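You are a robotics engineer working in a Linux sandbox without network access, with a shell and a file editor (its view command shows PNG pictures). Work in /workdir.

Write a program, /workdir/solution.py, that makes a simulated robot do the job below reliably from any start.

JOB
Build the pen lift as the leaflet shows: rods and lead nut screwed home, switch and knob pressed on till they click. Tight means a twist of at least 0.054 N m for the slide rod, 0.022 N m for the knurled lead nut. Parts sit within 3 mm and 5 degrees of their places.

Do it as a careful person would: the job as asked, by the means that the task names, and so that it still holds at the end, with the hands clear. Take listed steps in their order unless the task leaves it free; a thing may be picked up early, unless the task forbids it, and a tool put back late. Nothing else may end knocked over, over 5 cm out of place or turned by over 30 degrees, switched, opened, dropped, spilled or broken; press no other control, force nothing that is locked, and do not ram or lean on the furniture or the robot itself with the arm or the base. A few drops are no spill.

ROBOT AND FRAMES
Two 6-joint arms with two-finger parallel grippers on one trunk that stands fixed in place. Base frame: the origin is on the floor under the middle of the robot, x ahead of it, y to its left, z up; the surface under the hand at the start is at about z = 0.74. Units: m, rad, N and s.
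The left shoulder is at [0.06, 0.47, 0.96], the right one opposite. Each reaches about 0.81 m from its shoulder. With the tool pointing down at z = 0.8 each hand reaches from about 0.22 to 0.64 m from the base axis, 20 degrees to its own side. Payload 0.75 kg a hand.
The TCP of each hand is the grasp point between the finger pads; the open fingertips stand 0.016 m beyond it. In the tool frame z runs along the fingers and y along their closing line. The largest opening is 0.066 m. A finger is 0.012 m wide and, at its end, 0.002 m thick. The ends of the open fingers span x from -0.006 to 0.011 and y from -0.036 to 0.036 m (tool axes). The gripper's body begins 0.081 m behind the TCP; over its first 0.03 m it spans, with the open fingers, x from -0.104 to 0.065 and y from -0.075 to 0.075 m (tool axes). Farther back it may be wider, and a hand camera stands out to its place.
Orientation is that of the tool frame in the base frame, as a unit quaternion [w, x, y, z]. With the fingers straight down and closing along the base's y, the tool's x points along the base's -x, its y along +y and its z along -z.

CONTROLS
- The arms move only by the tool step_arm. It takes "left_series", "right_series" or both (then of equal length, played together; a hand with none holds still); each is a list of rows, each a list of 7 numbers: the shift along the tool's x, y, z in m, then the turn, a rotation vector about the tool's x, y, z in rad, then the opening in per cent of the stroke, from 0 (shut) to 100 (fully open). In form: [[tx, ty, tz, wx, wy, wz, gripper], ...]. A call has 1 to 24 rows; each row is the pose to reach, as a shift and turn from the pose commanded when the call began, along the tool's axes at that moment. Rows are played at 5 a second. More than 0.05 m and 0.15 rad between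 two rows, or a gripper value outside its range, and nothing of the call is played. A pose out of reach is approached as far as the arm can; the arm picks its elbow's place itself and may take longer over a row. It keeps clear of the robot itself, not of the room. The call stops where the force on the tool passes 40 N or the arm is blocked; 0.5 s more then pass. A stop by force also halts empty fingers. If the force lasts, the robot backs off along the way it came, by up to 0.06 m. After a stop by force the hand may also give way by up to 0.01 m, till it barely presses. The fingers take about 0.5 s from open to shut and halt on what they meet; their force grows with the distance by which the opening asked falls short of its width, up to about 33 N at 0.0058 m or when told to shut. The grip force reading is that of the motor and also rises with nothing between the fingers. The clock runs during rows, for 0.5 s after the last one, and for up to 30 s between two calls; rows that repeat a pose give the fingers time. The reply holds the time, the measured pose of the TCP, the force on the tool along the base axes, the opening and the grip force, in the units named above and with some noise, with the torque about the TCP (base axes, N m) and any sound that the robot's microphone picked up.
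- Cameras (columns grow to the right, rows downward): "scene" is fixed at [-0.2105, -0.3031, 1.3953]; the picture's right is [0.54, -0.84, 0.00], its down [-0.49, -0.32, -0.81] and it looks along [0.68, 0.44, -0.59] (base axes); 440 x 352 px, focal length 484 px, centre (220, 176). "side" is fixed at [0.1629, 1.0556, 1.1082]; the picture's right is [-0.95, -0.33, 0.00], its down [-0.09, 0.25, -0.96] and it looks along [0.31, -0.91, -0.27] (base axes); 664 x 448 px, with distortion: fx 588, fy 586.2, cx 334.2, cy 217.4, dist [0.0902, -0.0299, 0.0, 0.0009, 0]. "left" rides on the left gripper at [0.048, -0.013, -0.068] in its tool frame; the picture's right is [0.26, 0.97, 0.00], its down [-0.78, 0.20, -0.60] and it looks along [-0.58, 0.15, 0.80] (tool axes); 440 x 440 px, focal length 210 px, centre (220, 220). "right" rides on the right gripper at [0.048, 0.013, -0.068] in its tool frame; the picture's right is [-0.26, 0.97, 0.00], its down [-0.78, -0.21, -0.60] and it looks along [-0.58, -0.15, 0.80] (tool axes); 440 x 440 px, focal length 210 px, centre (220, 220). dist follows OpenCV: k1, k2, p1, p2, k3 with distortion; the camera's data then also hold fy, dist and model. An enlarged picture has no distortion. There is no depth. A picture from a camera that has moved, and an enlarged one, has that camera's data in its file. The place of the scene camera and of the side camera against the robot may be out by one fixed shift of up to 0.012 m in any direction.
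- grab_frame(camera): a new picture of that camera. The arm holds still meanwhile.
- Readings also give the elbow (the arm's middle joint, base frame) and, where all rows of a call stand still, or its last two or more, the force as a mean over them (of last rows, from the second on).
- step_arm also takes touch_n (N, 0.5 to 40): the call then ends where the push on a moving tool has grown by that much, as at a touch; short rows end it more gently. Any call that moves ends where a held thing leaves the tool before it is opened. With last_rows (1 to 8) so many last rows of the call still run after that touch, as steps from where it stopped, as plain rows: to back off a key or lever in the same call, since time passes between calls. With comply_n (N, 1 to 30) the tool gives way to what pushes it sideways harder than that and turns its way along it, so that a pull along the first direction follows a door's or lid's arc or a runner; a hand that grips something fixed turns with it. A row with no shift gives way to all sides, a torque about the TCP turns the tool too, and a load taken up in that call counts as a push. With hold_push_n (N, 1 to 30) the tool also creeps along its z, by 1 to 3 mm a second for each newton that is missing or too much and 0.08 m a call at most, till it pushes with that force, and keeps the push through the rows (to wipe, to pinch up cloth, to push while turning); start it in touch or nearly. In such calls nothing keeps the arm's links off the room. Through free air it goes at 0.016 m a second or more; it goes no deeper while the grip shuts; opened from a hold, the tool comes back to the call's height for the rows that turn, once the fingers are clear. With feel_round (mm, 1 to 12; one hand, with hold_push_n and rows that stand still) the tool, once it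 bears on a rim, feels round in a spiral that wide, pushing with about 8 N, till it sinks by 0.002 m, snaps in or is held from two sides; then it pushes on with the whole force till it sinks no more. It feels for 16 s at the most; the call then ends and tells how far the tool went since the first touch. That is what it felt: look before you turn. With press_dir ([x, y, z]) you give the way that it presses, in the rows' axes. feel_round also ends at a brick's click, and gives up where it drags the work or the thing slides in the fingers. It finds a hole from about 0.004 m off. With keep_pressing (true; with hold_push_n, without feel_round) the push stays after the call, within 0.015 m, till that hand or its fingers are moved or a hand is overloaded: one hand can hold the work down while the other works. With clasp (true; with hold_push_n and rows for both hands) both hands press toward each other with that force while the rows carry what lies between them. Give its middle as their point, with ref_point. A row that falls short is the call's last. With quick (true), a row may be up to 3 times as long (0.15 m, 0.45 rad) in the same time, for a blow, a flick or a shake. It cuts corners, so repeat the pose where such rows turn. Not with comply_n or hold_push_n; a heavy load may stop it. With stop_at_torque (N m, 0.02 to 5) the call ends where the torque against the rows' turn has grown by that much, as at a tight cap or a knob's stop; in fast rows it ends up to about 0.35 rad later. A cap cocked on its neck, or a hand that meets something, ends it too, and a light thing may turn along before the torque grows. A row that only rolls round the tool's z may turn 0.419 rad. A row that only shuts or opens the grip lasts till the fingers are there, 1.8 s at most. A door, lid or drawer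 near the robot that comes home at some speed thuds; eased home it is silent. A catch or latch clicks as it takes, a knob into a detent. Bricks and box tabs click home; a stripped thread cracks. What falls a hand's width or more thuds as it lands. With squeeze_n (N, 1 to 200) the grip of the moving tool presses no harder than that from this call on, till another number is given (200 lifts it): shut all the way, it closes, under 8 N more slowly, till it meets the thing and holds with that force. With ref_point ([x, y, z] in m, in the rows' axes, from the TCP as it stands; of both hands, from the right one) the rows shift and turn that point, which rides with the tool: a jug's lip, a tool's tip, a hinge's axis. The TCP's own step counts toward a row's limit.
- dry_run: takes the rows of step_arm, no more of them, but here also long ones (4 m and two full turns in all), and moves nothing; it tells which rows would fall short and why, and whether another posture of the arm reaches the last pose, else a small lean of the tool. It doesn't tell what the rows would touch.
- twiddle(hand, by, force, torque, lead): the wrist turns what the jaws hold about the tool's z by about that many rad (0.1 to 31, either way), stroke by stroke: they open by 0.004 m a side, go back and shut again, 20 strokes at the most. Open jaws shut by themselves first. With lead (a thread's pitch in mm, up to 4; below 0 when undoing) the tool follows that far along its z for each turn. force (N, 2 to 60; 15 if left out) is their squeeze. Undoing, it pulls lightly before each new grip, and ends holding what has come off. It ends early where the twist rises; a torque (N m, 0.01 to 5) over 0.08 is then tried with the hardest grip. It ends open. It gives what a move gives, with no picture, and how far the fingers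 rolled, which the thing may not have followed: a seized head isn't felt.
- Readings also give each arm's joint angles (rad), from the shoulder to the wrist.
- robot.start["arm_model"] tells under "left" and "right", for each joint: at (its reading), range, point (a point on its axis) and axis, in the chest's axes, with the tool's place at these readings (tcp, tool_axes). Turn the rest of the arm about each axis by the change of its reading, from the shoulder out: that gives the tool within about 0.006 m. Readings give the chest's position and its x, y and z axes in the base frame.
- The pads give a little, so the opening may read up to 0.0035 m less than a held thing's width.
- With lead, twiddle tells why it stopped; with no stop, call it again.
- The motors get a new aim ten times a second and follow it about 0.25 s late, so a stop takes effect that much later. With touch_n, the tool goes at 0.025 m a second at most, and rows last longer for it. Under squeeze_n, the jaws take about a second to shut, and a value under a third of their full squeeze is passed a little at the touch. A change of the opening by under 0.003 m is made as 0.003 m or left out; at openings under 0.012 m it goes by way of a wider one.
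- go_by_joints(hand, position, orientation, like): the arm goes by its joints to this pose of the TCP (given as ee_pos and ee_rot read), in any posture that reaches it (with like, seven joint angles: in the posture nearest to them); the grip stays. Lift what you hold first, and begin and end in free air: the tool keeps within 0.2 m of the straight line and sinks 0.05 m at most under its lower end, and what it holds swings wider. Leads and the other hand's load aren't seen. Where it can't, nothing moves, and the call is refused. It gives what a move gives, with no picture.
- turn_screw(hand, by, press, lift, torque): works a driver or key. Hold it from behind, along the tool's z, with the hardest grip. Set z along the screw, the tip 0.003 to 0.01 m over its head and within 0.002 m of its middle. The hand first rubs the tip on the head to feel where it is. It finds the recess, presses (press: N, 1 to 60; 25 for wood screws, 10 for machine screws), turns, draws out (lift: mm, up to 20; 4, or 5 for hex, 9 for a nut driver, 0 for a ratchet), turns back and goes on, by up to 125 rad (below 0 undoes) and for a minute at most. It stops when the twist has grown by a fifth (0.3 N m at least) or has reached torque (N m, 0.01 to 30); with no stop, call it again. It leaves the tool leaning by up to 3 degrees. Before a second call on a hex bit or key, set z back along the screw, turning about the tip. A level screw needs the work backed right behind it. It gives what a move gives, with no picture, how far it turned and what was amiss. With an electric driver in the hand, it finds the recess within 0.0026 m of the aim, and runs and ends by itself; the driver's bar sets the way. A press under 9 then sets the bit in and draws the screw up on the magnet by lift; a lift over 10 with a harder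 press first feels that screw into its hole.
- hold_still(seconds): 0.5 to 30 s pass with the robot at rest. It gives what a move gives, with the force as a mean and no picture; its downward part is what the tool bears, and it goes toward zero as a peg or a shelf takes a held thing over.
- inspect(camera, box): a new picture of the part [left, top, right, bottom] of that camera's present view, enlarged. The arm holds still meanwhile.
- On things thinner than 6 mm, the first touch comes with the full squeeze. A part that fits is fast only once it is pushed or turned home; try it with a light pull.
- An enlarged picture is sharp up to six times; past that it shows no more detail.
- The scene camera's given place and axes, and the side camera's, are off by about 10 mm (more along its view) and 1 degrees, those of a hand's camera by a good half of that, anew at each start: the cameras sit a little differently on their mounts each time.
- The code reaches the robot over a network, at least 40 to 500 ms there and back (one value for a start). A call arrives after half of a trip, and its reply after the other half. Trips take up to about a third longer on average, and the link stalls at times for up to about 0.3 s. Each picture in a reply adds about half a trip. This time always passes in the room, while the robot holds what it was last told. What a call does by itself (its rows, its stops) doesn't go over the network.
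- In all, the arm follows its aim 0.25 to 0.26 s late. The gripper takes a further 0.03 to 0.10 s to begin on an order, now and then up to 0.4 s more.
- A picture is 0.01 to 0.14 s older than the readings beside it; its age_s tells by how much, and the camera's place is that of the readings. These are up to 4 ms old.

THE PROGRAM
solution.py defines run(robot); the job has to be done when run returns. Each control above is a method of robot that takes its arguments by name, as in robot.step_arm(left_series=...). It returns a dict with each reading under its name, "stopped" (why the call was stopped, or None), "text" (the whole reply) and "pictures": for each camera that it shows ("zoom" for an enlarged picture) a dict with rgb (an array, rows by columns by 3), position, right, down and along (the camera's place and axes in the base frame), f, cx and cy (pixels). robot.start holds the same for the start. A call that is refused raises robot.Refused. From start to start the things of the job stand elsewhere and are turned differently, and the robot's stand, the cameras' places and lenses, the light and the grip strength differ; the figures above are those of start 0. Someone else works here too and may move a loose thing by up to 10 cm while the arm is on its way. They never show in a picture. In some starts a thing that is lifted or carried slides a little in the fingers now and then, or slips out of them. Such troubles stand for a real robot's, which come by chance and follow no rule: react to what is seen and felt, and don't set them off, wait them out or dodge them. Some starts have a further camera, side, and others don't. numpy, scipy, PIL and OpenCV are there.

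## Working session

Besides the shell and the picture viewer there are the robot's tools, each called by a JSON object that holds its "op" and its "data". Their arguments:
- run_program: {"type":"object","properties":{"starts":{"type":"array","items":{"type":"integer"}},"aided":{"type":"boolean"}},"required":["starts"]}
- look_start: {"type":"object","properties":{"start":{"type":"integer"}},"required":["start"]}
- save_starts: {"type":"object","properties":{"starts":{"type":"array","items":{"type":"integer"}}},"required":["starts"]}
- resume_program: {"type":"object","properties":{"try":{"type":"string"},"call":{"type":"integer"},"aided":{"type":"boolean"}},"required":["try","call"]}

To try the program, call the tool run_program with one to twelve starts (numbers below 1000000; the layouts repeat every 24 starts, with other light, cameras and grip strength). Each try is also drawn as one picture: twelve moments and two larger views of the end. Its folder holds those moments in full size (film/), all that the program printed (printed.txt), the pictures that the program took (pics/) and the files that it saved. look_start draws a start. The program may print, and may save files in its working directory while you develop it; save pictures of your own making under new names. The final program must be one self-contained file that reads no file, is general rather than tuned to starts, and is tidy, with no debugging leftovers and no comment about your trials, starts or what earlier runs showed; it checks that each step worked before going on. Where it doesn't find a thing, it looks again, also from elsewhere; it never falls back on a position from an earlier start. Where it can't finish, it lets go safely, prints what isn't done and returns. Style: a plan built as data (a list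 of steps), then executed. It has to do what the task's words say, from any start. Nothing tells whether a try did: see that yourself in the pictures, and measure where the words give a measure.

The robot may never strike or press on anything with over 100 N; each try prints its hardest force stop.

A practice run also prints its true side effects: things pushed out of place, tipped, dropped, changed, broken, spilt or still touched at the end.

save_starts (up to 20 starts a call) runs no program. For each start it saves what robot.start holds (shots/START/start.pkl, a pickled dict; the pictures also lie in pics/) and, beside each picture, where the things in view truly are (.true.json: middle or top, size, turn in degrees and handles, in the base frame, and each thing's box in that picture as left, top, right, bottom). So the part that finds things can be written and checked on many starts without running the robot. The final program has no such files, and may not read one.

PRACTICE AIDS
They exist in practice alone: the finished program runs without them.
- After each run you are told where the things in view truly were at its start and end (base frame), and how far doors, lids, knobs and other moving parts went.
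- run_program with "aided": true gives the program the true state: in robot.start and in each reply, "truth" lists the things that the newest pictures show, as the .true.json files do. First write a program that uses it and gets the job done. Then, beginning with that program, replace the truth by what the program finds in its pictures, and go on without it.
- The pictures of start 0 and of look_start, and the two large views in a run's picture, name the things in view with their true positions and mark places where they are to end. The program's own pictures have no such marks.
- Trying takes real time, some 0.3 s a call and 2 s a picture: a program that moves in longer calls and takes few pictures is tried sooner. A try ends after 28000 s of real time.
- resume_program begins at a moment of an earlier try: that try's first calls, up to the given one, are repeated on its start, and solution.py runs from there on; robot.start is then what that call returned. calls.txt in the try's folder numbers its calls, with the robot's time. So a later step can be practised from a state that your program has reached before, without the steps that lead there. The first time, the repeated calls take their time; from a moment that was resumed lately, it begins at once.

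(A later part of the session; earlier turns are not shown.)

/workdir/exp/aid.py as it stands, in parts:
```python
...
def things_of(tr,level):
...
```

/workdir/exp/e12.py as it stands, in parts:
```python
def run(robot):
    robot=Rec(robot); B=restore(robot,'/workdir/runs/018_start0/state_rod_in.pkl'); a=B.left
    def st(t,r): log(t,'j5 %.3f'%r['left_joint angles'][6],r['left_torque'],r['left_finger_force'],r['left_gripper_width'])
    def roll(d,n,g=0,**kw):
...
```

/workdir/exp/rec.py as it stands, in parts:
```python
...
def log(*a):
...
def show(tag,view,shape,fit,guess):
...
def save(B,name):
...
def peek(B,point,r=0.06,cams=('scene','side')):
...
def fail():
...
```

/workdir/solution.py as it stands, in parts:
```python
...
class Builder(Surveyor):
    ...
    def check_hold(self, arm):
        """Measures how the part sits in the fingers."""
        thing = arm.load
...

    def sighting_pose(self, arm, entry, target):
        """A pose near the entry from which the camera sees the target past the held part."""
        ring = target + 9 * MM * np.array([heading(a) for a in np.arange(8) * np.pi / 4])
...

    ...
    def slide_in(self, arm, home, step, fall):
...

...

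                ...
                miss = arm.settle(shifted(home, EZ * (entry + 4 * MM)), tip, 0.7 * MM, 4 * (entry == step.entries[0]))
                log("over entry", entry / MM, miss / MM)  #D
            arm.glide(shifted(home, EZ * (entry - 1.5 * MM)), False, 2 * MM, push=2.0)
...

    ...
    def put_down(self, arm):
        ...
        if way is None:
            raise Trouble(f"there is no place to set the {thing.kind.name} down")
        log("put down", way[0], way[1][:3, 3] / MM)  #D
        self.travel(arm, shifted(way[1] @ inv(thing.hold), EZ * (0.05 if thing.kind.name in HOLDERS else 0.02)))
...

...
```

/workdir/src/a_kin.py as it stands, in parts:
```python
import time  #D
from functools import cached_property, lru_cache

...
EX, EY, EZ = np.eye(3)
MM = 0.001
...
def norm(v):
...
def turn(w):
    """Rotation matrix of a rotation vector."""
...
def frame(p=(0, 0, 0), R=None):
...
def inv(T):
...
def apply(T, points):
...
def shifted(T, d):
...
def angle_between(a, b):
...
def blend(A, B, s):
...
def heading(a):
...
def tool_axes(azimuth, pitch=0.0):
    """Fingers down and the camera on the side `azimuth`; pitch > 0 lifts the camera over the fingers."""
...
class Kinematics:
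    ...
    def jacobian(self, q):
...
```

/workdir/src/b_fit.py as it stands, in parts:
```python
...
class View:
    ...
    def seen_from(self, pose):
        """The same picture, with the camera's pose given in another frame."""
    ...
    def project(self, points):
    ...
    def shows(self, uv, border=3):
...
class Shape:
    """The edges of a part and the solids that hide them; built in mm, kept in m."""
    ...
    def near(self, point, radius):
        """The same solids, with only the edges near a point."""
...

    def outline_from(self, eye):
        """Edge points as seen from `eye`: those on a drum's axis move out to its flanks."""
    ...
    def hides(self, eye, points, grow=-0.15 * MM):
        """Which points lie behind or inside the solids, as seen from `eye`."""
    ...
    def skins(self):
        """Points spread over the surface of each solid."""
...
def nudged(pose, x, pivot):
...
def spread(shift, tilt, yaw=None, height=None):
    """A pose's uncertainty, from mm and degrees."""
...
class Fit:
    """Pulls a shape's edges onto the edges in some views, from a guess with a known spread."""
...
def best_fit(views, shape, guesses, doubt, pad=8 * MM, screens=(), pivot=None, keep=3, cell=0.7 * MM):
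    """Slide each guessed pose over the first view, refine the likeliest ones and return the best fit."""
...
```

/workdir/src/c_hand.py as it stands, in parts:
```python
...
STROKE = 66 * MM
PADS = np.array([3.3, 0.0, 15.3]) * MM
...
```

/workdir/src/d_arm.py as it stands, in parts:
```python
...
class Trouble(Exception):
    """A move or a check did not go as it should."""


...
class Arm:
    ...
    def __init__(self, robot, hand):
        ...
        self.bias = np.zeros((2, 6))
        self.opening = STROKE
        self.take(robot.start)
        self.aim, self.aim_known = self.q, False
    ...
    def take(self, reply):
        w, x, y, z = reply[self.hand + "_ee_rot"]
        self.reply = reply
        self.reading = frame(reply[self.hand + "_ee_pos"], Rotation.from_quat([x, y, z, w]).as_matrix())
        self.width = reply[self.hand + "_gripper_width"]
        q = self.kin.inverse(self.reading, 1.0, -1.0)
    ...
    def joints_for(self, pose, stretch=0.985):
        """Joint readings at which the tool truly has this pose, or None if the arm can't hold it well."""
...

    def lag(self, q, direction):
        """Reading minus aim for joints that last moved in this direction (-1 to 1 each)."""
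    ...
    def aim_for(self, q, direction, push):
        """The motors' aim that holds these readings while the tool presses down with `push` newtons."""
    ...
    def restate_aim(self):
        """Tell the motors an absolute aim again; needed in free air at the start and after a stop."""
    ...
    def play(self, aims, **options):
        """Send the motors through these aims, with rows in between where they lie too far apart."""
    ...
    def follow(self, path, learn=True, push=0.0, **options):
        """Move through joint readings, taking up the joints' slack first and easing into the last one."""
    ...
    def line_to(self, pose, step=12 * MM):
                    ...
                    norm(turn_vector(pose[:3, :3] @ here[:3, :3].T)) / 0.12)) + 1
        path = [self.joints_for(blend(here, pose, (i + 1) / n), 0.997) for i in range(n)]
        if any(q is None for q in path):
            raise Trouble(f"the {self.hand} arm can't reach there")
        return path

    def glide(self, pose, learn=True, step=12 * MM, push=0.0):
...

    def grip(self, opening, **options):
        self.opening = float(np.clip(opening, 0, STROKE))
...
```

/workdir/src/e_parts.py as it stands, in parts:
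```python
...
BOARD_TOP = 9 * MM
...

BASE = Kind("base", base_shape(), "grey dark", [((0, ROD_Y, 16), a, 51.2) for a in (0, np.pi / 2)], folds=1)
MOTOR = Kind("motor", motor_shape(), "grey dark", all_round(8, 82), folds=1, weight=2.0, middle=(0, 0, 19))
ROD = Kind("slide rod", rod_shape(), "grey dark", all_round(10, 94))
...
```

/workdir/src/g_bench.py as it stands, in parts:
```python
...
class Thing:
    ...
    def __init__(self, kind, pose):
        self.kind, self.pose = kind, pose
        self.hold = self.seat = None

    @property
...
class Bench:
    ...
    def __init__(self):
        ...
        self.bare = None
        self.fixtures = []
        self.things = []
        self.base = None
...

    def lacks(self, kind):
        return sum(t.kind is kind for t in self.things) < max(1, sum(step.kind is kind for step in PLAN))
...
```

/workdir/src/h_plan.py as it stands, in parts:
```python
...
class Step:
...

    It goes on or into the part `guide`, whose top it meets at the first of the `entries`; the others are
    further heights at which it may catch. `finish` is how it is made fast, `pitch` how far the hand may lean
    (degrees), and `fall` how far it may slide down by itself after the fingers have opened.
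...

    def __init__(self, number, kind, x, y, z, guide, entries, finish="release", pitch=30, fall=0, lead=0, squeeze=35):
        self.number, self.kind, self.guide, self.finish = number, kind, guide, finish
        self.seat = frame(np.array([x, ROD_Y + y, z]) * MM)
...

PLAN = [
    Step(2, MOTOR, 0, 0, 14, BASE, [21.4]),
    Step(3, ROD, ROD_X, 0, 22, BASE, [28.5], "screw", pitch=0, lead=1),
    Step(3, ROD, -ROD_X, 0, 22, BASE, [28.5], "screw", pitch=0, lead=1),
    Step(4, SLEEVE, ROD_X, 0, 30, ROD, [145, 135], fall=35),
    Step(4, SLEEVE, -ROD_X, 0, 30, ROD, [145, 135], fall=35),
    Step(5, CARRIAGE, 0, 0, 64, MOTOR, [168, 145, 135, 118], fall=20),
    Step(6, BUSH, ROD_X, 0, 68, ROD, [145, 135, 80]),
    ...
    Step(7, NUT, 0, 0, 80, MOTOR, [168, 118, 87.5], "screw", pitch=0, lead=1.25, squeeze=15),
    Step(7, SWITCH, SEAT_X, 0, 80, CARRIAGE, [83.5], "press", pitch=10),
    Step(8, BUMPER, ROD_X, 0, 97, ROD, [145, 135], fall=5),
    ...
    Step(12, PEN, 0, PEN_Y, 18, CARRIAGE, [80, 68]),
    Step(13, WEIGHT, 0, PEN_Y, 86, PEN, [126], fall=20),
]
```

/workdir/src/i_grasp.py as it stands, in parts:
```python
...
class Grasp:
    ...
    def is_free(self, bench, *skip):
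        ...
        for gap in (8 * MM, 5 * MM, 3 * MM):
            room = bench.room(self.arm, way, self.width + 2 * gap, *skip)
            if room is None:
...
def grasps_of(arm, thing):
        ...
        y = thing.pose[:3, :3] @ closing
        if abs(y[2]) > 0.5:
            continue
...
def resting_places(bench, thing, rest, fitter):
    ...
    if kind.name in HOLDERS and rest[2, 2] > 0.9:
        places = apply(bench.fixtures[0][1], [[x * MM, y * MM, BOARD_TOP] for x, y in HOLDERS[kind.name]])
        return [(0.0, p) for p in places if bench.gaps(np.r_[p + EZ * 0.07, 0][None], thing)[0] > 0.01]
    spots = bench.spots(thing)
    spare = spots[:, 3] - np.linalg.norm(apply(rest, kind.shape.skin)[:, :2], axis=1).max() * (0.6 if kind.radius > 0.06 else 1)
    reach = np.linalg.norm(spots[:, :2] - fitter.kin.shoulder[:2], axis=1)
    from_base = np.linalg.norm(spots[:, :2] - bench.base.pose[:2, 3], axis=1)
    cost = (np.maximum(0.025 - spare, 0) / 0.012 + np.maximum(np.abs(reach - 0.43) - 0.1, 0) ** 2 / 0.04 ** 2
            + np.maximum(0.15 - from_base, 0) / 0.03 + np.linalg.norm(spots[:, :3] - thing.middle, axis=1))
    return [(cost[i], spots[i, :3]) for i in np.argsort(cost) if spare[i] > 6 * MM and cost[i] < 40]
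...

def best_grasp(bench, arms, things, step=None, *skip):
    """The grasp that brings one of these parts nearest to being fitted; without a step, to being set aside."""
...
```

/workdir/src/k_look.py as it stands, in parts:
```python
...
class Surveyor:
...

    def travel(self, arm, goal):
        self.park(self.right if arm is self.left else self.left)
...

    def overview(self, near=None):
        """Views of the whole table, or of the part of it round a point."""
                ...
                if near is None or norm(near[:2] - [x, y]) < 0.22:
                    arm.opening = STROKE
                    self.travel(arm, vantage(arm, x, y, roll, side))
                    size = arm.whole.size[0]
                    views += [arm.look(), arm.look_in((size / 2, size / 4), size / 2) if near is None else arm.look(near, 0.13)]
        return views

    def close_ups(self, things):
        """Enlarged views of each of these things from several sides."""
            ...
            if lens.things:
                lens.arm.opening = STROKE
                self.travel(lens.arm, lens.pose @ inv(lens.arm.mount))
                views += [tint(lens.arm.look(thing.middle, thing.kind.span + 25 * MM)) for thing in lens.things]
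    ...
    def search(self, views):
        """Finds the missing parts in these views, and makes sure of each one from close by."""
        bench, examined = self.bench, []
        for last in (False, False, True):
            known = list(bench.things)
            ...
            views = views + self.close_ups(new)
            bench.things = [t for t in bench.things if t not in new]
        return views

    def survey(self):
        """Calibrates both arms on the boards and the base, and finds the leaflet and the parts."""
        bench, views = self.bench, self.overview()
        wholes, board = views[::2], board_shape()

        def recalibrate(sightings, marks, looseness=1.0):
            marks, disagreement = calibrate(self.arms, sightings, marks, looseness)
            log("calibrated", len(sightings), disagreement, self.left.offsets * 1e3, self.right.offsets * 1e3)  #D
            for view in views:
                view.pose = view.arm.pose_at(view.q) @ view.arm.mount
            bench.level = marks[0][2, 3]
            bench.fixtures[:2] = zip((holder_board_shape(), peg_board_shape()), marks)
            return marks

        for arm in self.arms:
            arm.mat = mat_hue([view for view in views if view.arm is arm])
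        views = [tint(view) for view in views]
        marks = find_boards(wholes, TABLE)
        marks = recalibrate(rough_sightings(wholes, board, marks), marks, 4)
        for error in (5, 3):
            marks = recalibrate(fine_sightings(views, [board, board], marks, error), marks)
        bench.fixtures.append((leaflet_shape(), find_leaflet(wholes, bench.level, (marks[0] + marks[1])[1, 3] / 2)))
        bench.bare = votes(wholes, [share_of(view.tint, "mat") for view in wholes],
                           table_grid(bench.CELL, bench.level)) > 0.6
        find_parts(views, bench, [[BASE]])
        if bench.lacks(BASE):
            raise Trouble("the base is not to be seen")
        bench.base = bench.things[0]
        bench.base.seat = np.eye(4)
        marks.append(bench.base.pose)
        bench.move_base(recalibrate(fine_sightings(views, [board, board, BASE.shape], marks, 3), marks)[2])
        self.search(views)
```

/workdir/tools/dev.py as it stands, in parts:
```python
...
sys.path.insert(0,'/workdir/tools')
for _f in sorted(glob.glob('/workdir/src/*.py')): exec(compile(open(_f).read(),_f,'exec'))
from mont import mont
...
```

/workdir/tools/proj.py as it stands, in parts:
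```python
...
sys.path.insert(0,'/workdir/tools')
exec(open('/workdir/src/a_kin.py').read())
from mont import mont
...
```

```bash
cd /workdir; grep -n "pressed\|top \|wiggled\|snap\|entered\|down \|over entry\|== grasp" runs/025_start0/log.txt | sed -n '7,22p;48,80p' | cut -c1-90
cat > src/m_build.py <<'EOF'


# ---------------------------------------------------------------- taking parts up and setting them down

class Handler(Surveyor):
    def pick(self, grasp):
        arm, thing, kind = grasp.arm, grasp.thing, grasp.thing.kind
        log("== pick", kind.name, arm.hand, "cost", grasp.cost, "lean", np.degrees(lean_of(grasp.hold)), "tilt", np.degrees(tilt_of(thing.pose)))  #D
        self.travel(arm, grasp.hover, grasp.opening)
        view = arm.look_at(apply(thing.pose, kind.shape.skin), 12 * MM)
        lies_flat = abs(np.sin(2 * tilt_of(thing.pose))) < 0.01 and kind.name not in HOLDERS
        doubt = spread(4, 0.5, 3, 0.5) if lies_flat else spread(4, 2, 3, 0.5)
        fit = best_fit([view], kind.shape, [thing.pose], doubt, screens=self.bench.solids(thing))
        show("hover " + kind.name, view, kind.shape, fit, thing.pose)  #D
        if fit.support < 0.3:
            raise Trouble(f"the {kind.name} is not where it was", thing)
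        pinch = apply(inv(grasp.hold), PADS)
        thing.pose, goal = fit.pose, fit.pose @ inv(grasp.hold)
        if kind.folds == 0 and tilt_of(fit.pose) < 0.1:
            goal = shifted(grasp.pose, apply(goal, PADS) - apply(grasp.pose, PADS))
        arm.settle(shifted(goal, grasp.up * (grasp.over + 6 * MM)), within=1.5 * MM, tries=2)
        miss = arm.settle(goal, within=0.8 * MM, tries=3)
        arm.grip(0)
        log("gripped", miss / MM, arm.width / MM, arm.reply[arm.hand + "_finger_force"])  #D
        if abs(arm.width + 1.3 * MM - grasp.width) > 2.5 * MM:
            raise Trouble(f"the {kind.name} is not between the fingers", thing)
        arm.load, thing.hold, thing.width = thing, inv(arm.pose) @ thing.pose, arm.width
        thing.hold[1, 3] -= apply(thing.hold, pinch)[1]
        if kind is not BASE:
            self.withdraw(arm, 55 * MM if kind.name in HOLDERS else HOVER)
            self.check_hold(arm)
        return arm

    def check_hold(self, arm):
        """Measures how the part sits in the fingers."""
        thing, kind = arm.load, arm.load.kind
        doubt = np.r_[np.array([3, 0.15, 3]) * MM, np.radians([1, 5, 2 if kind.folds else 0.5])]
        for reach, tips, slides in ((4, (0, -0.06, 0.06, -0.15, 0.15), (0,)), (10, np.arange(-6, 7) * 0.1, (0, -6, 6))):
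            view = arm.look_at(apply(arm.pose @ thing.hold, kind.shape.skin), (reach + 3) * MM).seen_from(arm.mount)
            guesses = [nudged(thing.hold, np.r_[0, 0, z * MM, 0, a, 0], PADS) for a in tips for z in slides]
            fit = best_fit([view], kind.shape, guesses, doubt, reach * MM, pivot=apply(inv(thing.hold), PADS),
                           keep=reach, cell=0.5 * MM)
            show("held " + kind.name, view, kind.shape, fit, thing.hold)  #D
            if fit.support > (0.4 if reach == 4 else 0.25):
                thing.hold = fit.pose
                return
        raise Trouble(f"the {kind.name} does not sit well in the fingers", thing)

    def withdraw(self, arm, height):
        """Lifts the hand straight up, as far towards this height as it reaches."""
        if not arm.aim_known:
            arm.restate_aim()
        for pose in (shifted(arm.pose, EZ * h) for h in np.arange(height, 0, -4 * MM)):
            if arm.joints_for(pose, 0.993) is not None:
                return arm.glide(pose, step=7 * MM)

    def let_go(self, arm, gap=9 * MM):
        arm.grip(max(arm.width, arm.load.width) + gap, squeeze_n=200)
        arm.load.hold = arm.load = None

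    def sighting_pose(self, arm, entry, target):
        """A pose near the entry from which the camera sees the target past the held part."""
        shape = arm.load.kind.shape
        ring = target + (24 if arm.load.kind is MOTOR else 9) * MM * np.array([heading(a * np.pi / 4) for a in range(8)])
        best = np.inf, shifted(entry, EZ * 10 * MM)
        for d, a in [(d, a) for d in (0.015, 0.03, 0.045) for a in np.arange(12) * np.pi / 6]:
            pose = shifted(entry, d * heading(a) + EZ * 16 * MM)
            if arm.joints_for(pose) is None:
                continue
            held, lens = pose @ arm.load.hold, arm.lens(pose)
            hidden = np.any([other.hides(apply(inv(at), lens.pose[:3, 3]), apply(inv(at), ring + EZ * 3 * MM), MM)
                             for other, at in ((shape, held), (self.bench.assembly(), self.bench.base.pose))], 0)
            room = min(self.bench.room(arm, [pose], arm.width), self.bench.gaps(balls_at(held, shape.skin)).min() - 2 * MM)
            cost = (10 * np.mean(hidden | ~lens.shows(lens.project(ring), 20)) + 3 * tightness(room) + d / 0.03
                    + 2 * angle_between(lens.pose[:3, 3] - target, EZ))
            best = (cost, pose) if cost < best[0] else best
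        return best[1]

    def line_up(self, arm, shape, pose, place, entry):
        """Brings the held part near the entry to its place on a shape; returns the tool's pose with the part there."""
        thing, seat = arm.load, inv(pose) @ place
        mouth = seat[:3, 3] + EZ * entry
        self.travel(arm, self.sighting_pose(arm, shifted(place @ inv(thing.hold), EZ * entry), apply(pose, mouth)))
        self.check_hold(arm)
        held = [(thing.kind.shape, arm.pose @ thing.hold)]
        if thing.kind.folds:
            view = arm.look_at(apply(pose, shape.skin), 8 * MM)
            fit = best_fit([view], shape, [pose], spread(3, 0.01, 1, 0.5), 6 * MM, held)
            show("whole", view, shape, fit, pose)  #D
            pose = fit.pose if fit.support > 0.35 and fit.count > 60 else pose
        radius = (38 if thing.kind is MOTOR else 18) * MM
        view = arm.look(apply(pose, mouth), radius)
        fit = best_fit([view], shape.near(mouth, radius), [pose], spread(2, 0.01, 0.3, 0.05), 6 * MM, held, mouth,
                       cell=0.35 * MM)
        show("mouth " + thing.kind.name, view, shape.near(mouth, radius), fit, pose)  #D
        if fit.support < 0.3:
            raise Trouble(f"the place for the {thing.kind.name} is not to be seen")
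        return fit.pose @ seat @ inv(thing.hold)

    @staticmethod
    def height(arm, home):
        """How far the held part still is above its place."""
        return ((arm.pose - home) @ arm.load.hold)[2, 3]

    def enter(self, arm, home, entry, depth=2.5 * MM):
        """Lowers the part past a height at which it may catch, feeling round with a light push if it does."""
        tip = arm.load.hold[:3, 3]
        if self.height(arm, home) > entry + 6 * MM:
            arm.glide(shifted(home, EZ * (entry + 4 * MM)), False, 7 * MM)
        arm.glide(shifted(home, EZ * (entry - 1.5 * MM)), False, 2 * MM, push=2.0)
        log("entered", entry / MM, (apply(arm.pose, tip) - apply(home, tip) - EZ * entry) / MM)  #D
        for radius in (2.5 * MM, 4 * MM):
            if self.height(arm, home) > entry - depth:
                self.wiggle(arm, home, radius)
                log("wiggled", (apply(arm.pose, tip) - apply(home, tip) - EZ * entry) / MM)  #D
        if self.height(arm, home) > entry - depth:
            self.check_hold(arm)  #D
            raise Trouble(f"the {arm.load.kind.name} does not go in")

    def wiggle(self, arm, home, radius):
        centre = shifted(home, EZ * (self.height(arm, home) - 1.5 * MM))
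        tip = apply(centre, arm.load.hold[:3, 3])
        twist = 10 * radius * (arm.load.kind in (MOTOR, SWITCH)) + 4 * radius * (arm.load.kind is BRIDGE)
        spiral = [nudged(centre, np.r_[radius * s * heading(18 * s), EZ * twist * np.sin(29 * s)], tip)
                  for s in np.linspace(0.1, 1, 19)]
        arm.follow([arm.reach(pose) for pose in spiral + [centre]], False, arm.push)

    def slide_in(self, arm, home, entries):
        if self.height(arm, home) > entries[0]:
            miss = arm.settle(shifted(home, EZ * (entries[0] + 5 * MM)), arm.load.hold[:3, 3], 0.7 * MM, 5)
            log("over entry", miss / MM)  #D
        for entry in entries:
            if self.height(arm, home) > entry - 2.5 * MM:
                self.enter(arm, home, entry, 2.5 * MM if entry > 7.6 * MM or arm.load.kind in (MOTOR, BEARING) else -3.5 * MM)

    def put_down(self, arm):
        thing, bench = arm.load, self.bench
        way = way_down(bench, arm, thing, thing.hold, arm.width, self.left)
        if way is None:
            raise Trouble(f"there is no place to set the {thing.kind.name} down")
        log("put down", way[0], way[1][:3, 3] / MM)  #D
        if thing.kind.name in HOLDERS and way[1][2, 2] > 0.9:
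            depth = (35.4 if thing.kind is ROD else 42.5) * MM
            home = self.line_up(arm, *bench.fixtures[0], way[1], depth)
            self.slide_in(arm, home, [depth, depth - 10 * MM])
        else:
            self.travel(arm, shifted(way[1] @ inv(thing.hold), EZ * 0.02))
            self.check_hold(arm)
            home = way[1] @ inv(thing.hold)
        arm.glide(home, False, 5 * MM, push=1.0)
        thing.pose = plainest(thing.kind, shifted(way[1], ((arm.pose - home) @ thing.hold)[:3, 3] * [1, 1, 0]))
        self.let_go(arm, 12 * MM)
        self.withdraw(arm, max(HOVER, thing.pose[2, 3] + thing.kind.height - arm.pose[2, 3] + 0.025))

    def choose(self, things, step=None):
        """A grasp of one of these parts or, failing that, of a loose part that is in the way."""
        bench = self.bench
        grasp = best_grasp(bench, self.arms, [t for t in things if not bench.is_covered(t)], step)
        neighbours = sorted(((o.distance(t.middle), i) for t in things for i, o in enumerate(bench.loose()) if o is not t))
        for other in [bench.loose()[i] for distance, i in neighbours[:4] if distance < 0.12]:
            if grasp is None and best_grasp(bench, self.arms, [t for t in things if t is not other], step, other):
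                grasp = best_grasp(bench, self.arms, [other])
        grasp = grasp or best_grasp(bench, self.arms, things, step)
        if grasp is None:
            raise Trouble(f"there is no room to take the {things[0].kind.name}", things[0])
        return grasp

    def recover(self, trouble):
        """Brings both hands up and empty again, and looks for whatever is no longer where it was."""
        bench, lost = self.bench, {trouble.thing} - {None}
        for arm in self.arms:
            thing = arm.load
            if not arm.aim_known:
                arm.restate_aim()
            if thing and arm.width > thing.width - 3 * MM and thing is not bench.base:
                if bench.base.distance(apply(arm.pose, PADS) * [1, 1, 0] + EZ * bench.level) < 0.01:
                    self.withdraw(arm, bench.level + 0.18 - (arm.pose @ thing.hold)[2, 3])
                self.put_down(arm)
            elif arm.opening == 0:
                if thing and thing is not bench.base:
                    thing.pose = arm.pose @ thing.hold
                    lost.add(thing)
                self.let_go(arm) if thing else arm.grip(arm.width + 10 * MM)
                self.withdraw(arm, 0.06)
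        bench.things = [t for t in bench.things if t not in lost or t is bench.base]
        for thing in lost - {bench.base}:
            self.look_for(thing.kind, np.r_[thing.middle[:2], bench.level])
        if not lost - {bench.base}:
            self.find_base()

    def attempt(self, action, *arguments, tries=10):
        """Repeats an action until it reports that it is done, putting things right after each trouble."""
        trouble = None
        for _ in range(tries):
            try:
                if trouble:
                    self.recover(trouble)
                    trouble = None
                if action(*arguments):
                    return
            except (Trouble, self.robot.Refused) as error:
                print(f"Trying again: {error}.")
                fail(); peek(self, self.left.pose[:3, 3], 0.1, ("scene",))  #D
                trouble = error if isinstance(error, Trouble) else Trouble(str(error))
        raise trouble or Trouble("it takes too many moves")


# ---------------------------------------------------------------- building

class Builder(Handler):
    def prepare(self):
        """Uncovers hidden parts, clears the ground round the pen lift, and draws the base within reach."""
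        bench = self.bench
        for cover in bench.loose(BRIDGE) + bench.loose(CARRIAGE):
            if any(bench.lacks(step.kind) for step in PLAN) and not cover.moved:
                place = cover.middle
                self.put_down(self.pick(self.choose([cover])))
                cover.moved = norm(cover.middle - place) > 0.01
                self.search(self.overview(place))
                return False
        goal = working_place(bench, self.left)
        way = np.vstack([apply(blend(bench.base.pose, goal, s), BASE.shape.skin) for s in np.linspace(0, 1, 5)])
        bench.planned = [(bench.assembly(PLAN), goal)]
        moves = norm(goal - bench.base.pose) > 0.012
        for thing in bench.loose():
            if thing.kind.name in HOLDERS or thing.moved or norm(thing.middle - goal[:3, 3]) > 0.2:
                continue
            in_the_way = moves and thing.kind.shape.distance(apply(inv(thing.pose), way)).min() < 0.008
            with bench.as_planned():
                grasp = best_grasp(bench, self.arms, [thing])
            if in_the_way or thing.kind is not MOTOR and (grasp is None or grasp.cost > 3.5):
                arm = self.pick(self.choose([thing]))
                arm.load.moved = True
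                self.put_down(arm)
                return False
        if moves:
            grasps = (g for arm in self.arms for g in grasps_of(arm, bench.base)
                      if arm.joints_for(goal @ inv(g.hold)) is not None and g.is_free(bench))
            grasp = next(grasps, None)
            if grasp is None:
                raise Trouble("there is no room to take the base")
            arm = self.pick(grasp)
            arm.glide(goal @ inv(bench.base.hold), False, 4 * MM)
            bench.move_base(goal)
            self.let_go(arm)
            self.withdraw(arm, HOVER)
        self.find_base()
        return True

    def fit_part(self, step):
        """One move of a part towards its place; True once it is there and fast."""
        bench = self.bench
        if not bench.loose(step.kind):
            self.look_for(step.kind)
        if not bench.loose(step.kind):
            raise GivingUp(f"no {step.kind.name} is to be found")
        arm = self.pick(self.choose(bench.loose(step.kind), step))
        thing = arm.load
        way = arm is self.left and thing.kind is step.kind and way_in(bench, arm, step, thing.hold, arm.width)
        if not way:
            self.put_down(arm)
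            return False
        _, seat, fall = way
        home = self.line_up(arm, bench.assembly(), bench.base.pose, bench.base.pose @ seat, step.entries[0])
        hold = thing.hold
        for tries_left in (2, 1, 0):
            self.slide_in(arm, home, step.entries[step.entries > fall])
            is_fast = getattr(self, step.finish)(arm, shifted(home, EZ * fall), step)
            thing.pose = bench.base.pose @ seat
            self.withdraw(arm, 0.045)
            height = self.height_in_place(thing, seat)
            if height is None:
                raise Trouble(f"the {step.kind.name} is not in its place", thing)
            if is_fast and height < 3.5 * MM:
                thing.seat = seat
                bench.move_base(bench.base.pose)
                return True
            if not tries_left:
                raise GivingUp(f"the {step.kind.name} does not go home")
            log("again", height / MM, is_fast)  #D
            home = bench.base.pose @ seat @ inv(hold)
            self.travel(arm, shifted(home, EZ * (step.entries[0] + 10 * MM)), thing.width + 12 * MM)
            arm.settle(shifted(home, EZ * max(height, fall)), within=MM, tries=2)
            arm.grip(0)
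            arm.load, thing.hold = thing, hold

    def release(self, arm, home, step):
        arm.glide(home, False, 5 * MM, push=1.5)
        log("down", ((arm.pose - home) @ arm.load.hold)[:3, 3] / MM)  #D
        if self.height(arm, home) > 3 * MM:
            self.wiggle(arm, home, 2.5 * MM)
            arm.glide(home, False, 5 * MM, push=1.5)
            log("down again", ((arm.pose - home) @ arm.load.hold)[:3, 3] / MM)  #D
        self.let_go(arm)
        return True

    def screw(self, arm, home, step):
        """Turns the part down its thread stroke by stroke, until it stands and the fingers slip round it."""
        thing = arm.load
        place, angle, limit = home @ thing.hold, arm.reach(home)[5], 2.9 * arm.kin.side
        height = self.height(arm, home)

        def pose_at(roll, h):
            return place @ frame(EZ * h, turn(-EZ * arm.kin.side * (roll - angle))) @ inv(thing.hold)

        def sweep(end, sink=0.0, push=0.0):
            """Rolls the hand towards an end of its range as far as there is room; returns the turns made."""
            rolls = np.linspace(arm.q[5], end, 2 + int(abs(end - arm.q[5]) / 0.12))
            turns = np.abs(rolls - rolls[0]) / (2 * np.pi)
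            poses = [pose_at(roll, height - sink * n) for roll, n in zip(rolls, turns)]
            free = [(self.bench.room(arm, [shifted(pose, EZ * 4 * MM)], arm.width) or -1) > -1.5 * MM for pose in poses]
            last = (free[1:] + [False]).index(False)
            arm.follow([arm.reach(pose) for pose in poses[last::-3][::-1]], False, push, quick=True)
            return turns[last]

        def resistance():
            torques = []
            for _ in range(4):
                arm.follow([arm.reach(pose_at(arm.q[5] + 0.12 * arm.kin.side, height))], False)
                torques.append(arm.reply[arm.hand + "_torque"][2])
            log("torques", torques)  #D
            return np.mean(torques[1:])

        sweep(-limit, push=2.0)
        height = self.height(arm, home)
        turned = sweep(limit, step.lead, push=2.0)
        height = self.height(arm, home)
        arm.glide(pose_at(arm.q[5], height + 4 * MM), False)
        log("pulled", turned, height / MM, (self.height(arm, home) - height) / MM)  #D
        if self.height(arm, home) > height + 2.7 * MM:
            raise Trouble(f"the thread of the {thing.kind.name} has not caught")
        for _ in range(30):
            try:
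                arm.grip(thing.width + 7 * MM, squeeze_n=200)
                sweep(-limit)
                arm.grip(0, squeeze_n=step.squeeze)
                if abs(arm.width - thing.width) > 3 * MM or turned > THREAD_TURNS + 1.2:
                    break
                turns = sweep(limit, step.lead * (turned < THREAD_TURNS))
                height -= turns * step.lead * (turned < THREAD_TURNS)
                turned += turns
                log("turned", turned, ((arm.pose @ thing.hold)[:3, 3] - place[:3, 3]) / MM, arm.reply["left_torque"])  #D
            except Trouble:
                fail()  #D
                arm.restate_aim()
        twist = resistance()
        arm.grip(thing.width + 7 * MM, squeeze_n=200)
        twist -= resistance()
        log("twist %.3f" % twist)  #D
        self.let_go(arm, 0)
        return turned > THREAD_TURNS

    def press(self, arm, home, step):
        """Presses the part on until it clicks: first in the grip, then with the fingertips on its top."""
        thing, place = arm.load, home @ arm.load.hold
        arm.clicked = False
        arm.glide(home, False, 2 * MM, push=2.0)
        self.wiggle(arm, home, 2 * MM)
        height = self.height(arm, home)
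        log("press from", height / MM)  #D
        arm.press_until_click(shifted(home, EZ * height), 12)
        self.let_go(arm)
        if not arm.clicked:
            self.withdraw(arm, 0.02)
            y = arm.pose[:3, 1] if thing.kind.folds == 0 else place[:3, 1] * np.sign(place[:3, 1] @ arm.pose[:3, 1] + 1e-9)
            R = tool_axes(np.arctan2(y[0], -y[1]))
            top = frame(place[:3, 3] + EZ * ((14.9 if thing.kind is SWITCH else 16) * MM + height) - R @ PADS, R)
            arm.grip(9.5 * MM)
            arm.settle(shifted(top, EZ * 6 * MM), within=0.8 * MM)
            arm.glide(top, False, 2 * MM, push=2.0)
            arm.press_until_click(shifted(top, EZ * (arm.pose - top)[2, 3]), 27)
        return arm.clicked


def run(robot):
    builder, left = Builder(robot), list(PLAN)
    try:
        builder.survey()
        save(builder, "s")  #D
        builder.attempt(builder.prepare, tries=16)
        while left:
            save(builder, len(PLAN) - len(left))  #D
            builder.attempt(builder.fit_part, left[0])
            print(f"Step {left[0].number}: the {left.pop(0).kind.name} is in place.")
    except (Trouble, GivingUp, robot.Refused) as error:
        print(f"Stopping: {error}. Not fitted: {', '.join(step.kind.name for step in left)}.")
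        fail()  #D
    builder.finish()
EOF
python3 - <<'EOF'
def sub(p,*pairs):
    p='/workdir/src/'+p; s=open(p).read()
    for a,b in zip(pairs[::2],pairs[1::2]):
        assert a in s,(p,a); s=s.replace(a,b)
    open(p,'w').write(s)
open('/workdir/tools/ed.py','w').write('''def sub(p,*pairs):
    p=p if '/' in p else '/workdir/src/'+p; s=open(p).read()
    for a,b in zip(pairs[::2],pairs[1::2]):
        if isinstance(a,tuple): i=s.index(a[0]); j=s.index(a[1],i) if a[1] else len(s); s=s[:i]+b+s[j:]
        else:
            assert a in s,(p,a); s=s.replace(a,b)
    open(p,'w').write(s)
''')
sub('m_build.py','''

# ---------------------------------------------------------------- building
''','''
    def finish(self):
        for arm in self.arms:
            for action in [self.put_down] * bool(arm.load) + [self.park]:
                try:
                    action(arm)
                except (Trouble, self.robot.Refused) as error:
                    print(f"While clearing away: {error}.")


# ---------------------------------------------------------------- building
''')
sub('d_arm.py','''    """A move or a check did not go as it should."""
''','''    """A move or a check did not go as it should; `thing` is a part whose place is now in doubt."""

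    def __init__(self, what, thing=None):
        super().__init__(what)
        self.thing = thing


class GivingUp(Exception):
    """Trying again would not help."""
''','''        self.opening = STROKE
''','''        self.opening, self.clicked, self.mat = STROKE, False, None
''','''        self.reply = reply
''','''        self.reply = reply
        self.clicked |= any(sound in str(reply.get("heard")) for sound in ("snap", "click"))
''','''    def lag(self''','''    def reach(self, pose):
        q = self.joints_for(pose, 0.997)
        if q is None:
            raise Trouble(f"the {self.hand} arm can't reach there")
        return q

    def lag(self''','''        path = [self.joints_for(blend(here, pose, (i + 1) / n), 0.997) for i in range(n)]
        if any(q is None for q in path):
            raise Trouble(f"the {self.hand} arm can't reach there")
        return path
''','''        return [self.reach(blend(here, pose, (i + 1) / n)) for i in range(n)]
''','''    def grip(self''','''    def press_until_click(self, pose, most):
        """Bears down harder and harder at a pose, up to `most` newtons, and eases off again."""
        q = self.reach(pose)
        downward = -np.clip(self.kin.jacobian(q)[2] / 0.1, -1, 1)
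        try:
            while not self.clicked and self.push < most:
                forces = np.linspace(self.push, min(self.push + 3, most), 4)
                self.push = forces[-1]
                self.play([self.aim_for(q, downward, force) for force in forces])
                log("pressed", self.push, (self.pose - pose)[:3, 3] / MM, self.reply["left_ft_force"])  #D
        except Trouble:
            fail()  #D
            self.restate_aim()
            self.push = 0.0
        self.follow([self.q], False)

    def grip(self''')
sub('a_kin.py','from functools','from contextlib import contextmanager\nfrom functools')
sub('b_fit.py','''    def outline_from(self''','''    def join(self, other, offset):
        """Adds another shape, shifted by `offset`."""
        x, y, z = offset
        self.points, self.tangents = np.vstack([self.points, other.points + offset]), np.vstack([self.tangents, other.tangents])
        self.flank = np.r_[self.flank, other.flank]
        self.drums = np.vstack([self.drums, other.drums + [x, y, 0, z, z]])
        self.blocks = np.vstack([self.blocks, other.blocks + [x, y, z, x, y, z]])

    def outline_from(self''')
sub('g_bench.py','''        self.hold = self.seat = None
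''','''        self.hold = self.seat = self.width = None
        self.moved = False
''','''        self.fixtures = []
''','''        self.fixtures, self.planned = [], []
''','''    def lacks(self''','''    def assembly(self, steps=None):
        """The shape of the base with the parts that are on it, or with those of these steps."""
        shape = Shape()
        for part in self.fitted() if steps is None else [self.base, *steps]:
            shape.join(part.kind.shape, part.seat[:3, 3])
        return shape

    @contextmanager
    def as_planned(self):
        """Counts the finished pen lift among the obstacles for a while."""
        fixtures, self.fixtures = self.fixtures, self.fixtures[:3] + self.planned
        try:
            yield
        finally:
            self.fixtures = fixtures

    def is_covered(self, thing):
        above = apply(thing.pose, thing.kind.shape.skin) + EZ * 6 * MM
        return any(t.kind.shape.distance(apply(inv(t.pose), above)).min() < -1.5 * MM and t.middle[2] > thing.middle[2]
                   for t in self.loose() if t is not thing)

    def lacks(self''')
sub('h_plan.py','PLAN = [','THREAD_TURNS = 6\nPLAN = [','''    It goes on or into the part `guide`, whose top it meets at the first of the `entries`; the others are
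    further heights at which it may catch. `finish`''','''    It meets the shaft or hole that guides it at the first of the `entries`; the others are further
    heights at which it may catch. `finish`''','z, guide, entries','z, entries','self.kind, self.guide, self.finish = number, kind, guide, finish','self.kind, self.finish = number, kind, finish',
 ', BASE, [',', [',', ROD, [',', [',', MOTOR, [',', [',', CARRIAGE, [',', [',', PEN, [',', [')
sub('e_parts.py','all_round(8, 82), folds=1, weight=2.0, middle=(0, 0, 19))','all_round(8, 82) + [((0, 0, 22), a, 42) for a in (0, np.pi / 2)],\n             folds=1, weight=2.0, middle=(0, 0, 19))',
 'for a in (0, np.pi / 2)], folds=1)\nMOTOR','for a in (0, np.pi / 2)], folds=1,\n            weight=2.0)\nMOTOR')
sub('i_grasp.py','''        if abs(y[2]) > 0.5:''','''        lever = norm((apply(thing.pose, point) - thing.middle)[:2])
        if abs(y[2]) > 0.5 or lever * thing.kind.weight > 0.05:''',
'''        places = apply(bench.fixtures[0][1], [[x * MM, y * MM, BOARD_TOP] for x, y in HOLDERS[kind.name]])
        return [(0.0, p) for p in places if''','''        return [(0.0, p) for p in bench.holders(kind) if''',
'''    spots = bench.spots(thing)
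''','''    with bench.as_planned():
        spots = bench.spots(thing)
''','''    from_base = np.linalg.norm(spots[:, :2] - bench.base.pose[:2, 3], axis=1)
''','''    centre = (bench.planned[0][1] if bench.planned else bench.base.pose)[:2, 3]
    from_base = np.linalg.norm(spots[:, :2] - centre, axis=1)
    away = np.linalg.norm(spots[:, :3] - thing.middle, axis=1)
''','''+ np.linalg.norm(spots[:, :3] - thing.middle, axis=1))''','''+ away + np.maximum(0.1 - away, 0) / 0.03)''',
'''            room = bench.room(self.arm, way, self.width + 2 * gap, *skip)''','''            gap = min(gap, (STROKE - self.width) / 2)
            room = bench.room(self.arm, way, self.width + 2 * gap, *skip)''',
'''def best_grasp(''','''def working_place(bench, arm):
    """The nearest pose, along a free way, at which the arm can work straight down on all of the base."""
    start, skin = bench.base.pose, BASE.shape.skins[0]
    skin = skin[(np.abs(skin[:, :2]) > [0.08, 0.05]).any(1) & (skin[:, 2] < 0.008)]
    wrists = np.array([[ROD_X, ROD_Y, 150], [-ROD_X, ROD_Y, 150], [0, ROD_Y, 205]]) * MM + EZ * arm.kin.hand
    front = table_grid(bench.CELL, 0)[np.argmax(bench.bare.mean(1) > 0.2), 0, 0]

    def cost(pose):
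        stretch = np.linalg.norm(apply(pose, wrists) - arm.kin.shoulder, axis=1).max() / (arm.kin.upper + arm.kin.fore)
        return 10 * max(stretch - 0.965, 0) + norm((pose - start)[:3, 3]) + 0.1 * abs(yaw_of(inv(start) @ pose))

    def gap(pose):
        points = apply(pose, skin)
        clear = bench.gaps(balls_at(pose, skin), *bench.things, table=False).min()
        return min(clear, points[:, 0].min() - front - 0.02)

    poses = [shifted(start @ frame(R=turn(EZ * yaw)), [x, y, 0]) for x in np.arange(0, -0.2, -0.01)
             for y in np.arange(-2, 6) * 0.01 for yaw in (0, -0.1, 0.1)]
    needed = min(8 * MM, gap(start) - MM)
    return next(pose for pose in sorted(poses, key=cost) if all(gap(blend(start, pose, s)) > needed for s in (1, 0.5)))


def best_grasp(''')
exec(open('/workdir/tools/ed.py').read())
sub('k_look.py',('    def travel(','    def overview'),'''    def travel(self, arm, goal, opening=None):
        """Moves a hand with the other one out of the way; its fingers close up before it, and open after it."""
        self.park(self.right if arm is self.left else self.left)
        opening = arm.opening if opening is None else opening
        arm.opening = min(opening, arm.opening) if arm.pose[2, 3] > self.bench.level + 0.2 else arm.opening
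        self.move(arm, goal)
        if opening != arm.opening:
            arm.grip(opening)

''','''                    arm.opening = STROKE
                    self.travel(arm, vantage(arm, x, y, roll, side))''','''                    self.travel(arm, vantage(arm, x, y, roll, side), STROKE)''',
'''                lens.arm.opening = STROKE
                self.travel(lens.arm, lens.pose @ inv(lens.arm.mount))''','''                self.travel(lens.arm, lens.pose @ inv(lens.arm.mount), STROKE)''',
'''else arm.look(near, 0.13)]
        return views''','''else arm.look(near, 0.13)]
            if arm.mat is None:
                arm.mat = mat_hue([view for view in views if view.arm is arm])
        return [tint(view) for view in views]''',
'''        for arm in self.arms:
            arm.mat = mat_hue([view for view in views if view.arm is arm])
        views = [tint(view) for view in views]
''','',
'''if t not in new]
        return views
''','''if t not in new]
        for motor in set(bench.loose(MOTOR)) - set(before):
            shares = label_shares(views, motor.pose)
            log("label", shares * 10)  #D
            motor.pose = motor.pose @ frame(R=turn(EZ * np.pi / 2 * shares.argmax()))

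    def look_for(self, kind, near=None):
        for place in [near] * (near is not None) + [None]:
            if self.bench.lacks(kind):
                self.search(self.overview(place))

    def front_views(self, point):
        """Looks at a point of the pen lift from the front, from one side after another; yields each fit of the whole."""
        arm, bench = self.left, self.bench
        for side in (-0.3, 0.3, -0.9):
            azimuth = yaw_of(bench.base.pose) - np.pi / 2 + side
            R = tool_axes(azimuth, -0.4)
            pose = frame(apply(bench.base.pose, point) + 0.125 * heading(azimuth) + 0.15 * EZ - R @ arm.mount[:3, 3], R)
            poses = [shifted(pose, EZ * lift) for lift in (0, 0.025, 0.05, 0.08)]
            pose = next((p for p in poses if (bench.room(arm, [p], STROKE) or 0) > 0.012), None)
            if pose is not None:
                self.travel(arm, pose, 0.05)
                shape = bench.assembly()
                view = arm.look_at(apply(bench.base.pose, shape.skin), 10 * MM)
                guesses = [bench.base.pose @ frame(R=turn(EZ * yaw)) for yaw in (0, -0.04, 0.04, -0.09, 0.09)]
                fit = best_fit([view], shape, guesses, spread(5, 0.01, 2, 0.1), 15 * MM, bench.solids(*bench.fitted()), cell=MM)
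                show("front", view, shape, fit, bench.base.pose)  #D
                if fit.support > 0.35:
                    bench.move_base(upright(*fit.pose[:2, 3], bench.level, yaw_of(fit.pose)))
                    yield Fit([view], shape, fit.pose, spread(3, 0.5), reach=MM, screens=bench.solids(*bench.fitted()))

    def find_base(self):
        bench = self.bench
        if next(self.front_views(np.array([0, 0, 0.04])), None) is None:
            views, things = self.overview(bench.base.pose[:3, 3]), bench.things
            bench.things = bench.loose()
            found = find_parts(views, bench, [[BASE]]) + bench.loose(BASE)
            bench.things = things
            if not found:
                raise Trouble("the base is not to be seen")
            bench.move_base(upright(*found[0].pose[:2, 3], bench.level, yaw_of(found[0].pose)))

    def height_in_place(self, thing, seat):
        """How far over its seat a part is seen; None if it isn't there, or the wrong way round."""
        arm, kind = self.left, thing.kind
        for whole in self.front_views(apply(seat, kind.middle)):
            place = whole.pose @ seat
            view = arm.look_at(apply(place, kind.shape.skin), 16 * MM)
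            screens = [(self.bench.assembly(), whole.pose)]
            fits = [Fit([view], kind.shape, shifted(place, EZ * z * MM), spread(0.4, 0.5, 2, 3), reach=1.2 * MM, screens=screens)
                    for z in range(0, 16, 3)]
            fit = max(fits, key=lambda f: f.support - 4 * abs(f.pose[2, 3] - place[2, 3]))
            show("placed " + kind.name, view, kind.shape, fit, place)  #D
            if fit.support > 0.3:
                if kind is MOTOR and label_shares([tint(view)], fit.pose)[0] < -0.3:
                    return None
                return (fit.pose - place)[2, 3]
        return None
''','''        bench, examined = self.bench, []
''','''        bench, before, examined = self.bench, list(self.bench.things), []
''')
EOF
cat > /tmp/a.py <<'EOF'
exec(open('/workdir/tools/dev.py').read())
for s in (3,4,9,10,13,18,21,23):
    A,V,b=benched(s); F=found(s,b); m=[t for t in F if t.kind is MOTOR][0]; LAB=[]
    print(s,label_shares(V,m.pose),' '.join('%d:%.1f,%.1f,%.1f'%x for x in LAB if x[1]>.4))
for s in range(24):
    A,V,b=benched(s); b.things=things_of(truth(s),b.level); b.base=[t for t in b.things if t.kind is BASE][0]; g=working_place(b,A['left']); print(s,((g-b.base.pose)[:2,3]/MM).round().tolist(),round(yaw_of(inv(b.base.pose)@g),1),end='; ')
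EOF
python3 /tmp/a.py
```

```text
13:22 687s entered [-0.  -0.3  0.5]
63:80 832s == grasp switch right cost 1.09 lean 30.00 cpu 0.04
67:88 851s put down 3.33 [360.  130.  738.6]
69:93 863s == grasp switch left cost 0.01 lean 0.00 cpu 0.12
76:111 898s over entry 3.50 [ 0.2 -0.3  0.7]
77:112 901s entered [-0.2 -0.6 -2.4]
78:113 906s wiggled [ 0.2 -0.5  1.2]
79:114 908s pressed 2 [ 0.1 -0.5  1.1] [-15.3, 9.9, 3.6]
80:115 910s pressed 3 [ 0.2 -0.8  1. ] [3.5, -0.3, 6.0]
81:116 912s pressed 4 [ 0.6 -0.9  0.8] [12.0, -7.3, 15.6]
83:128 929s    ** step_arm {'heard': 'snap'}
84:128 929s top 3 [ 0.2 -0.3  1.7] [-6.4, 4.6, 9.7] [-3.  -4.9 -7.8  0.1  3.8 -3. ]
85:129 931s top 6 [ 0.2 -0.2  1.7] [-16.1, 7.8, 7.8] [ 1.6 -9.4 -3.3  0.3  6.5  0.5]
86:130 933s top 9 [ 0.1 -0.1  1.7] [14.6, -7.5, 6.5] [ -2.9  21.2 -12.    3.7   1.6  -5.2]
87:131 935s top 12 [ 0.2 -0.3  1.5] [-4.2, 3.6, 19.5] [ -3.1 -28.7  -6.    2.5   1.7  -3.7
88:132 937s top 15 [ 0.3 -0.2  1.3] [-1.7, 0.8, 25.5] [ -0.3 -38.4 -22.6   2.7   4.4  -2.8
241:253 1171s over entry 27.00 [ 0.  -0.3  0.1]
243:254 1173s entered [-0.   0.1 -6. ]
245:255 1175s down [0.3 0.2 5.5] 6.00
253:259 1180s == grasp knob right cost 0.70 lean 20.00 cpu 0.10
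266:270 1202s put down 3.40 [300.   20.  738.6]
272:275 1214s == grasp knob left cost 0.01 lean 0.00 cpu 0.15
291:292 1250s over entry 12.00 [ 0.6 -0.1  0.2]
293:293 1252s entered [-0.6  0.4 -6.7]
295:294 1258s wiggled [ 0.8 -0.7  4.2]
297:295 1259s pressed 2 [ 0.4 -0.5  4.2] [21.7, -11.3, 3.8]
299:296 1261s pressed 3 [ 0.  -0.1  4. ] [22.2, -11.1, 5.1]
301:297 1263s pressed 4 [-0.2 -0.4  3.1] [9.5, -5.0, 16.5]
310:307 1277s top 3 [ 0.6 -0.2  1.5] [3.1, -2.2, 13.2] [  0.8  -4.4 -10.2  -0.2   2.4  -1.
312:308 1279s top 6 [0.5 0.6 2.1] [7.8, -3.9, 4.3] [ 0.1 12.6 -1.5 -2.5  2.6  2.1]
314:309 1281s top 9 [0.3 0.2 1.9] [-3.6, 2.2, 0.8] [-0.9 14.9 -2.8  0.9 -0.  -2.4]
316:310 1283s top 12 [0.5 0.1 1.3] [-8.4, 4.4, 14.1] [  0.  -18.9 -10.1  -2.5   2.4   2.1]
318:311 1285s top 15 [-1.5  0.8  1.6] [-1.5, -0.5, 7.3] [  3.2   6.1 -12.8  -0.4   1.7   7
319:312 1287s    ** step_arm {'heard': 'snap', 'stops so far': '1, the hardest at 40 N'}
320:312 1287s top 18 [0.2 0.3 0.3] [1.3, -0.9, 25.2] [  2.4 -42.9 -17.3  -0.    3.5   6.8]
322:313 1290s top 21 [-1.6  0.9  0.6] [-1.1, -0.5, 13.6] [  1.5 -12.6 -12.7  -0.3  -4.1   
324:314 1292s top 24 [-0.2  0.5  0.4] [-14.2, 6.5, 27.7] [  2.4 -65.4 -15.9  -0.6  -3.6   
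326:315 1294s top 27 [-0.2  0.6  0.3] [3.4, -1.1, 32.7] [  1.6 -59.9 -21.6   0.5  -1.    6
333:323 1303s == grasp pen left cost 0.35 lean 10.00 cpu 0.18
349:337 1330s over entry 66.00 [-0.3 -0.2 -0.3]
351:338 1332s entered [-2.3  1.4 -5.6]
353:339 1334s over entry 54.00 [0.2 0.2 0.2]
355:340 1337s entered [-1.3 -0.4 -5.1]
357:341 1340s down [-0.8 -0.5  3. ] 0.00
3 [ 0.   -0.17 -0.76  0.32] 2:0.8,-1.8,-0.2 3:0.4,-0.4,1.0
4 [ 0.52 -0.73 -0.26  0.  ] 0:0.5,-0.3,0.5 1:0.4,-1.5,-0.2 1:0.6,-1.5,-0.4
9 [ 0.41 -0.29  0.    0.  ] 
10 [ 0.   -0.26 -0.76  0.52] 2:0.8,-1.7,-0.3 3:0.5,-0.3,0.9
13 [-0.56  0.19 -0.81  0.  ] 0:0.5,-1.6,-0.3 2:0.7,-1.8,-0.1 2:0.4,-1.6,-0.1 2:0.4,-1.8,-0.1
18 [-0.34  0.47  0.   -0.38] 1:0.8,-0.4,1.1 3:0.4,-1.1,-0.3
21 [-0.6  -0.6   0.22  0.  ] 0:0.5,-1.0,-0.5 1:0.5,-1.6,-0.1 2:0.4,-0.5,-0.1
23 [-0.72  0.    0.    0.48] 0:0.5,-1.4,-0.3 3:0.5,-0.4,1.1
0 [0.0, 0.0] -0.0; 1 [0.0, 0.0] -0.0; 2 [-120.0, 40.0] -0.0; 3 [0.0, 0.0] 0.0; 4 [0.0, 0.0] 0.0; 5 [-10.0, 20.0] 0.0; 6 [0.0, 0.0] -0.0; 7 [0.0, 0.0] 0.0; 8 [0.0, 0.0] 0.0; 9 [-10.0, 20.0] 0.0; 10 [0.0, 0.0] -0.0; 11 [-30.0, 10.0] -0.0; 12 [0.0, 0.0] -0.0; 13 [0.0, 0.0] 0.0; 14 [-10.0, 10.0] -0.0; 15 [0.0, 0.0] -0.0; 16 [0.0, 0.0] -0.1; 17 [-10.0, 10.0] 0.0; 18 [0.0, 0.0] 0.0; 19 [0.0, 0.0] 0.0; 20 [0.0, 0.0] 0.0; 21 [-110.0, 30.0] -0.0; 22 [0.0, 0.0] -0.0; 23 [0.0, 0.0] -0.0; 
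```

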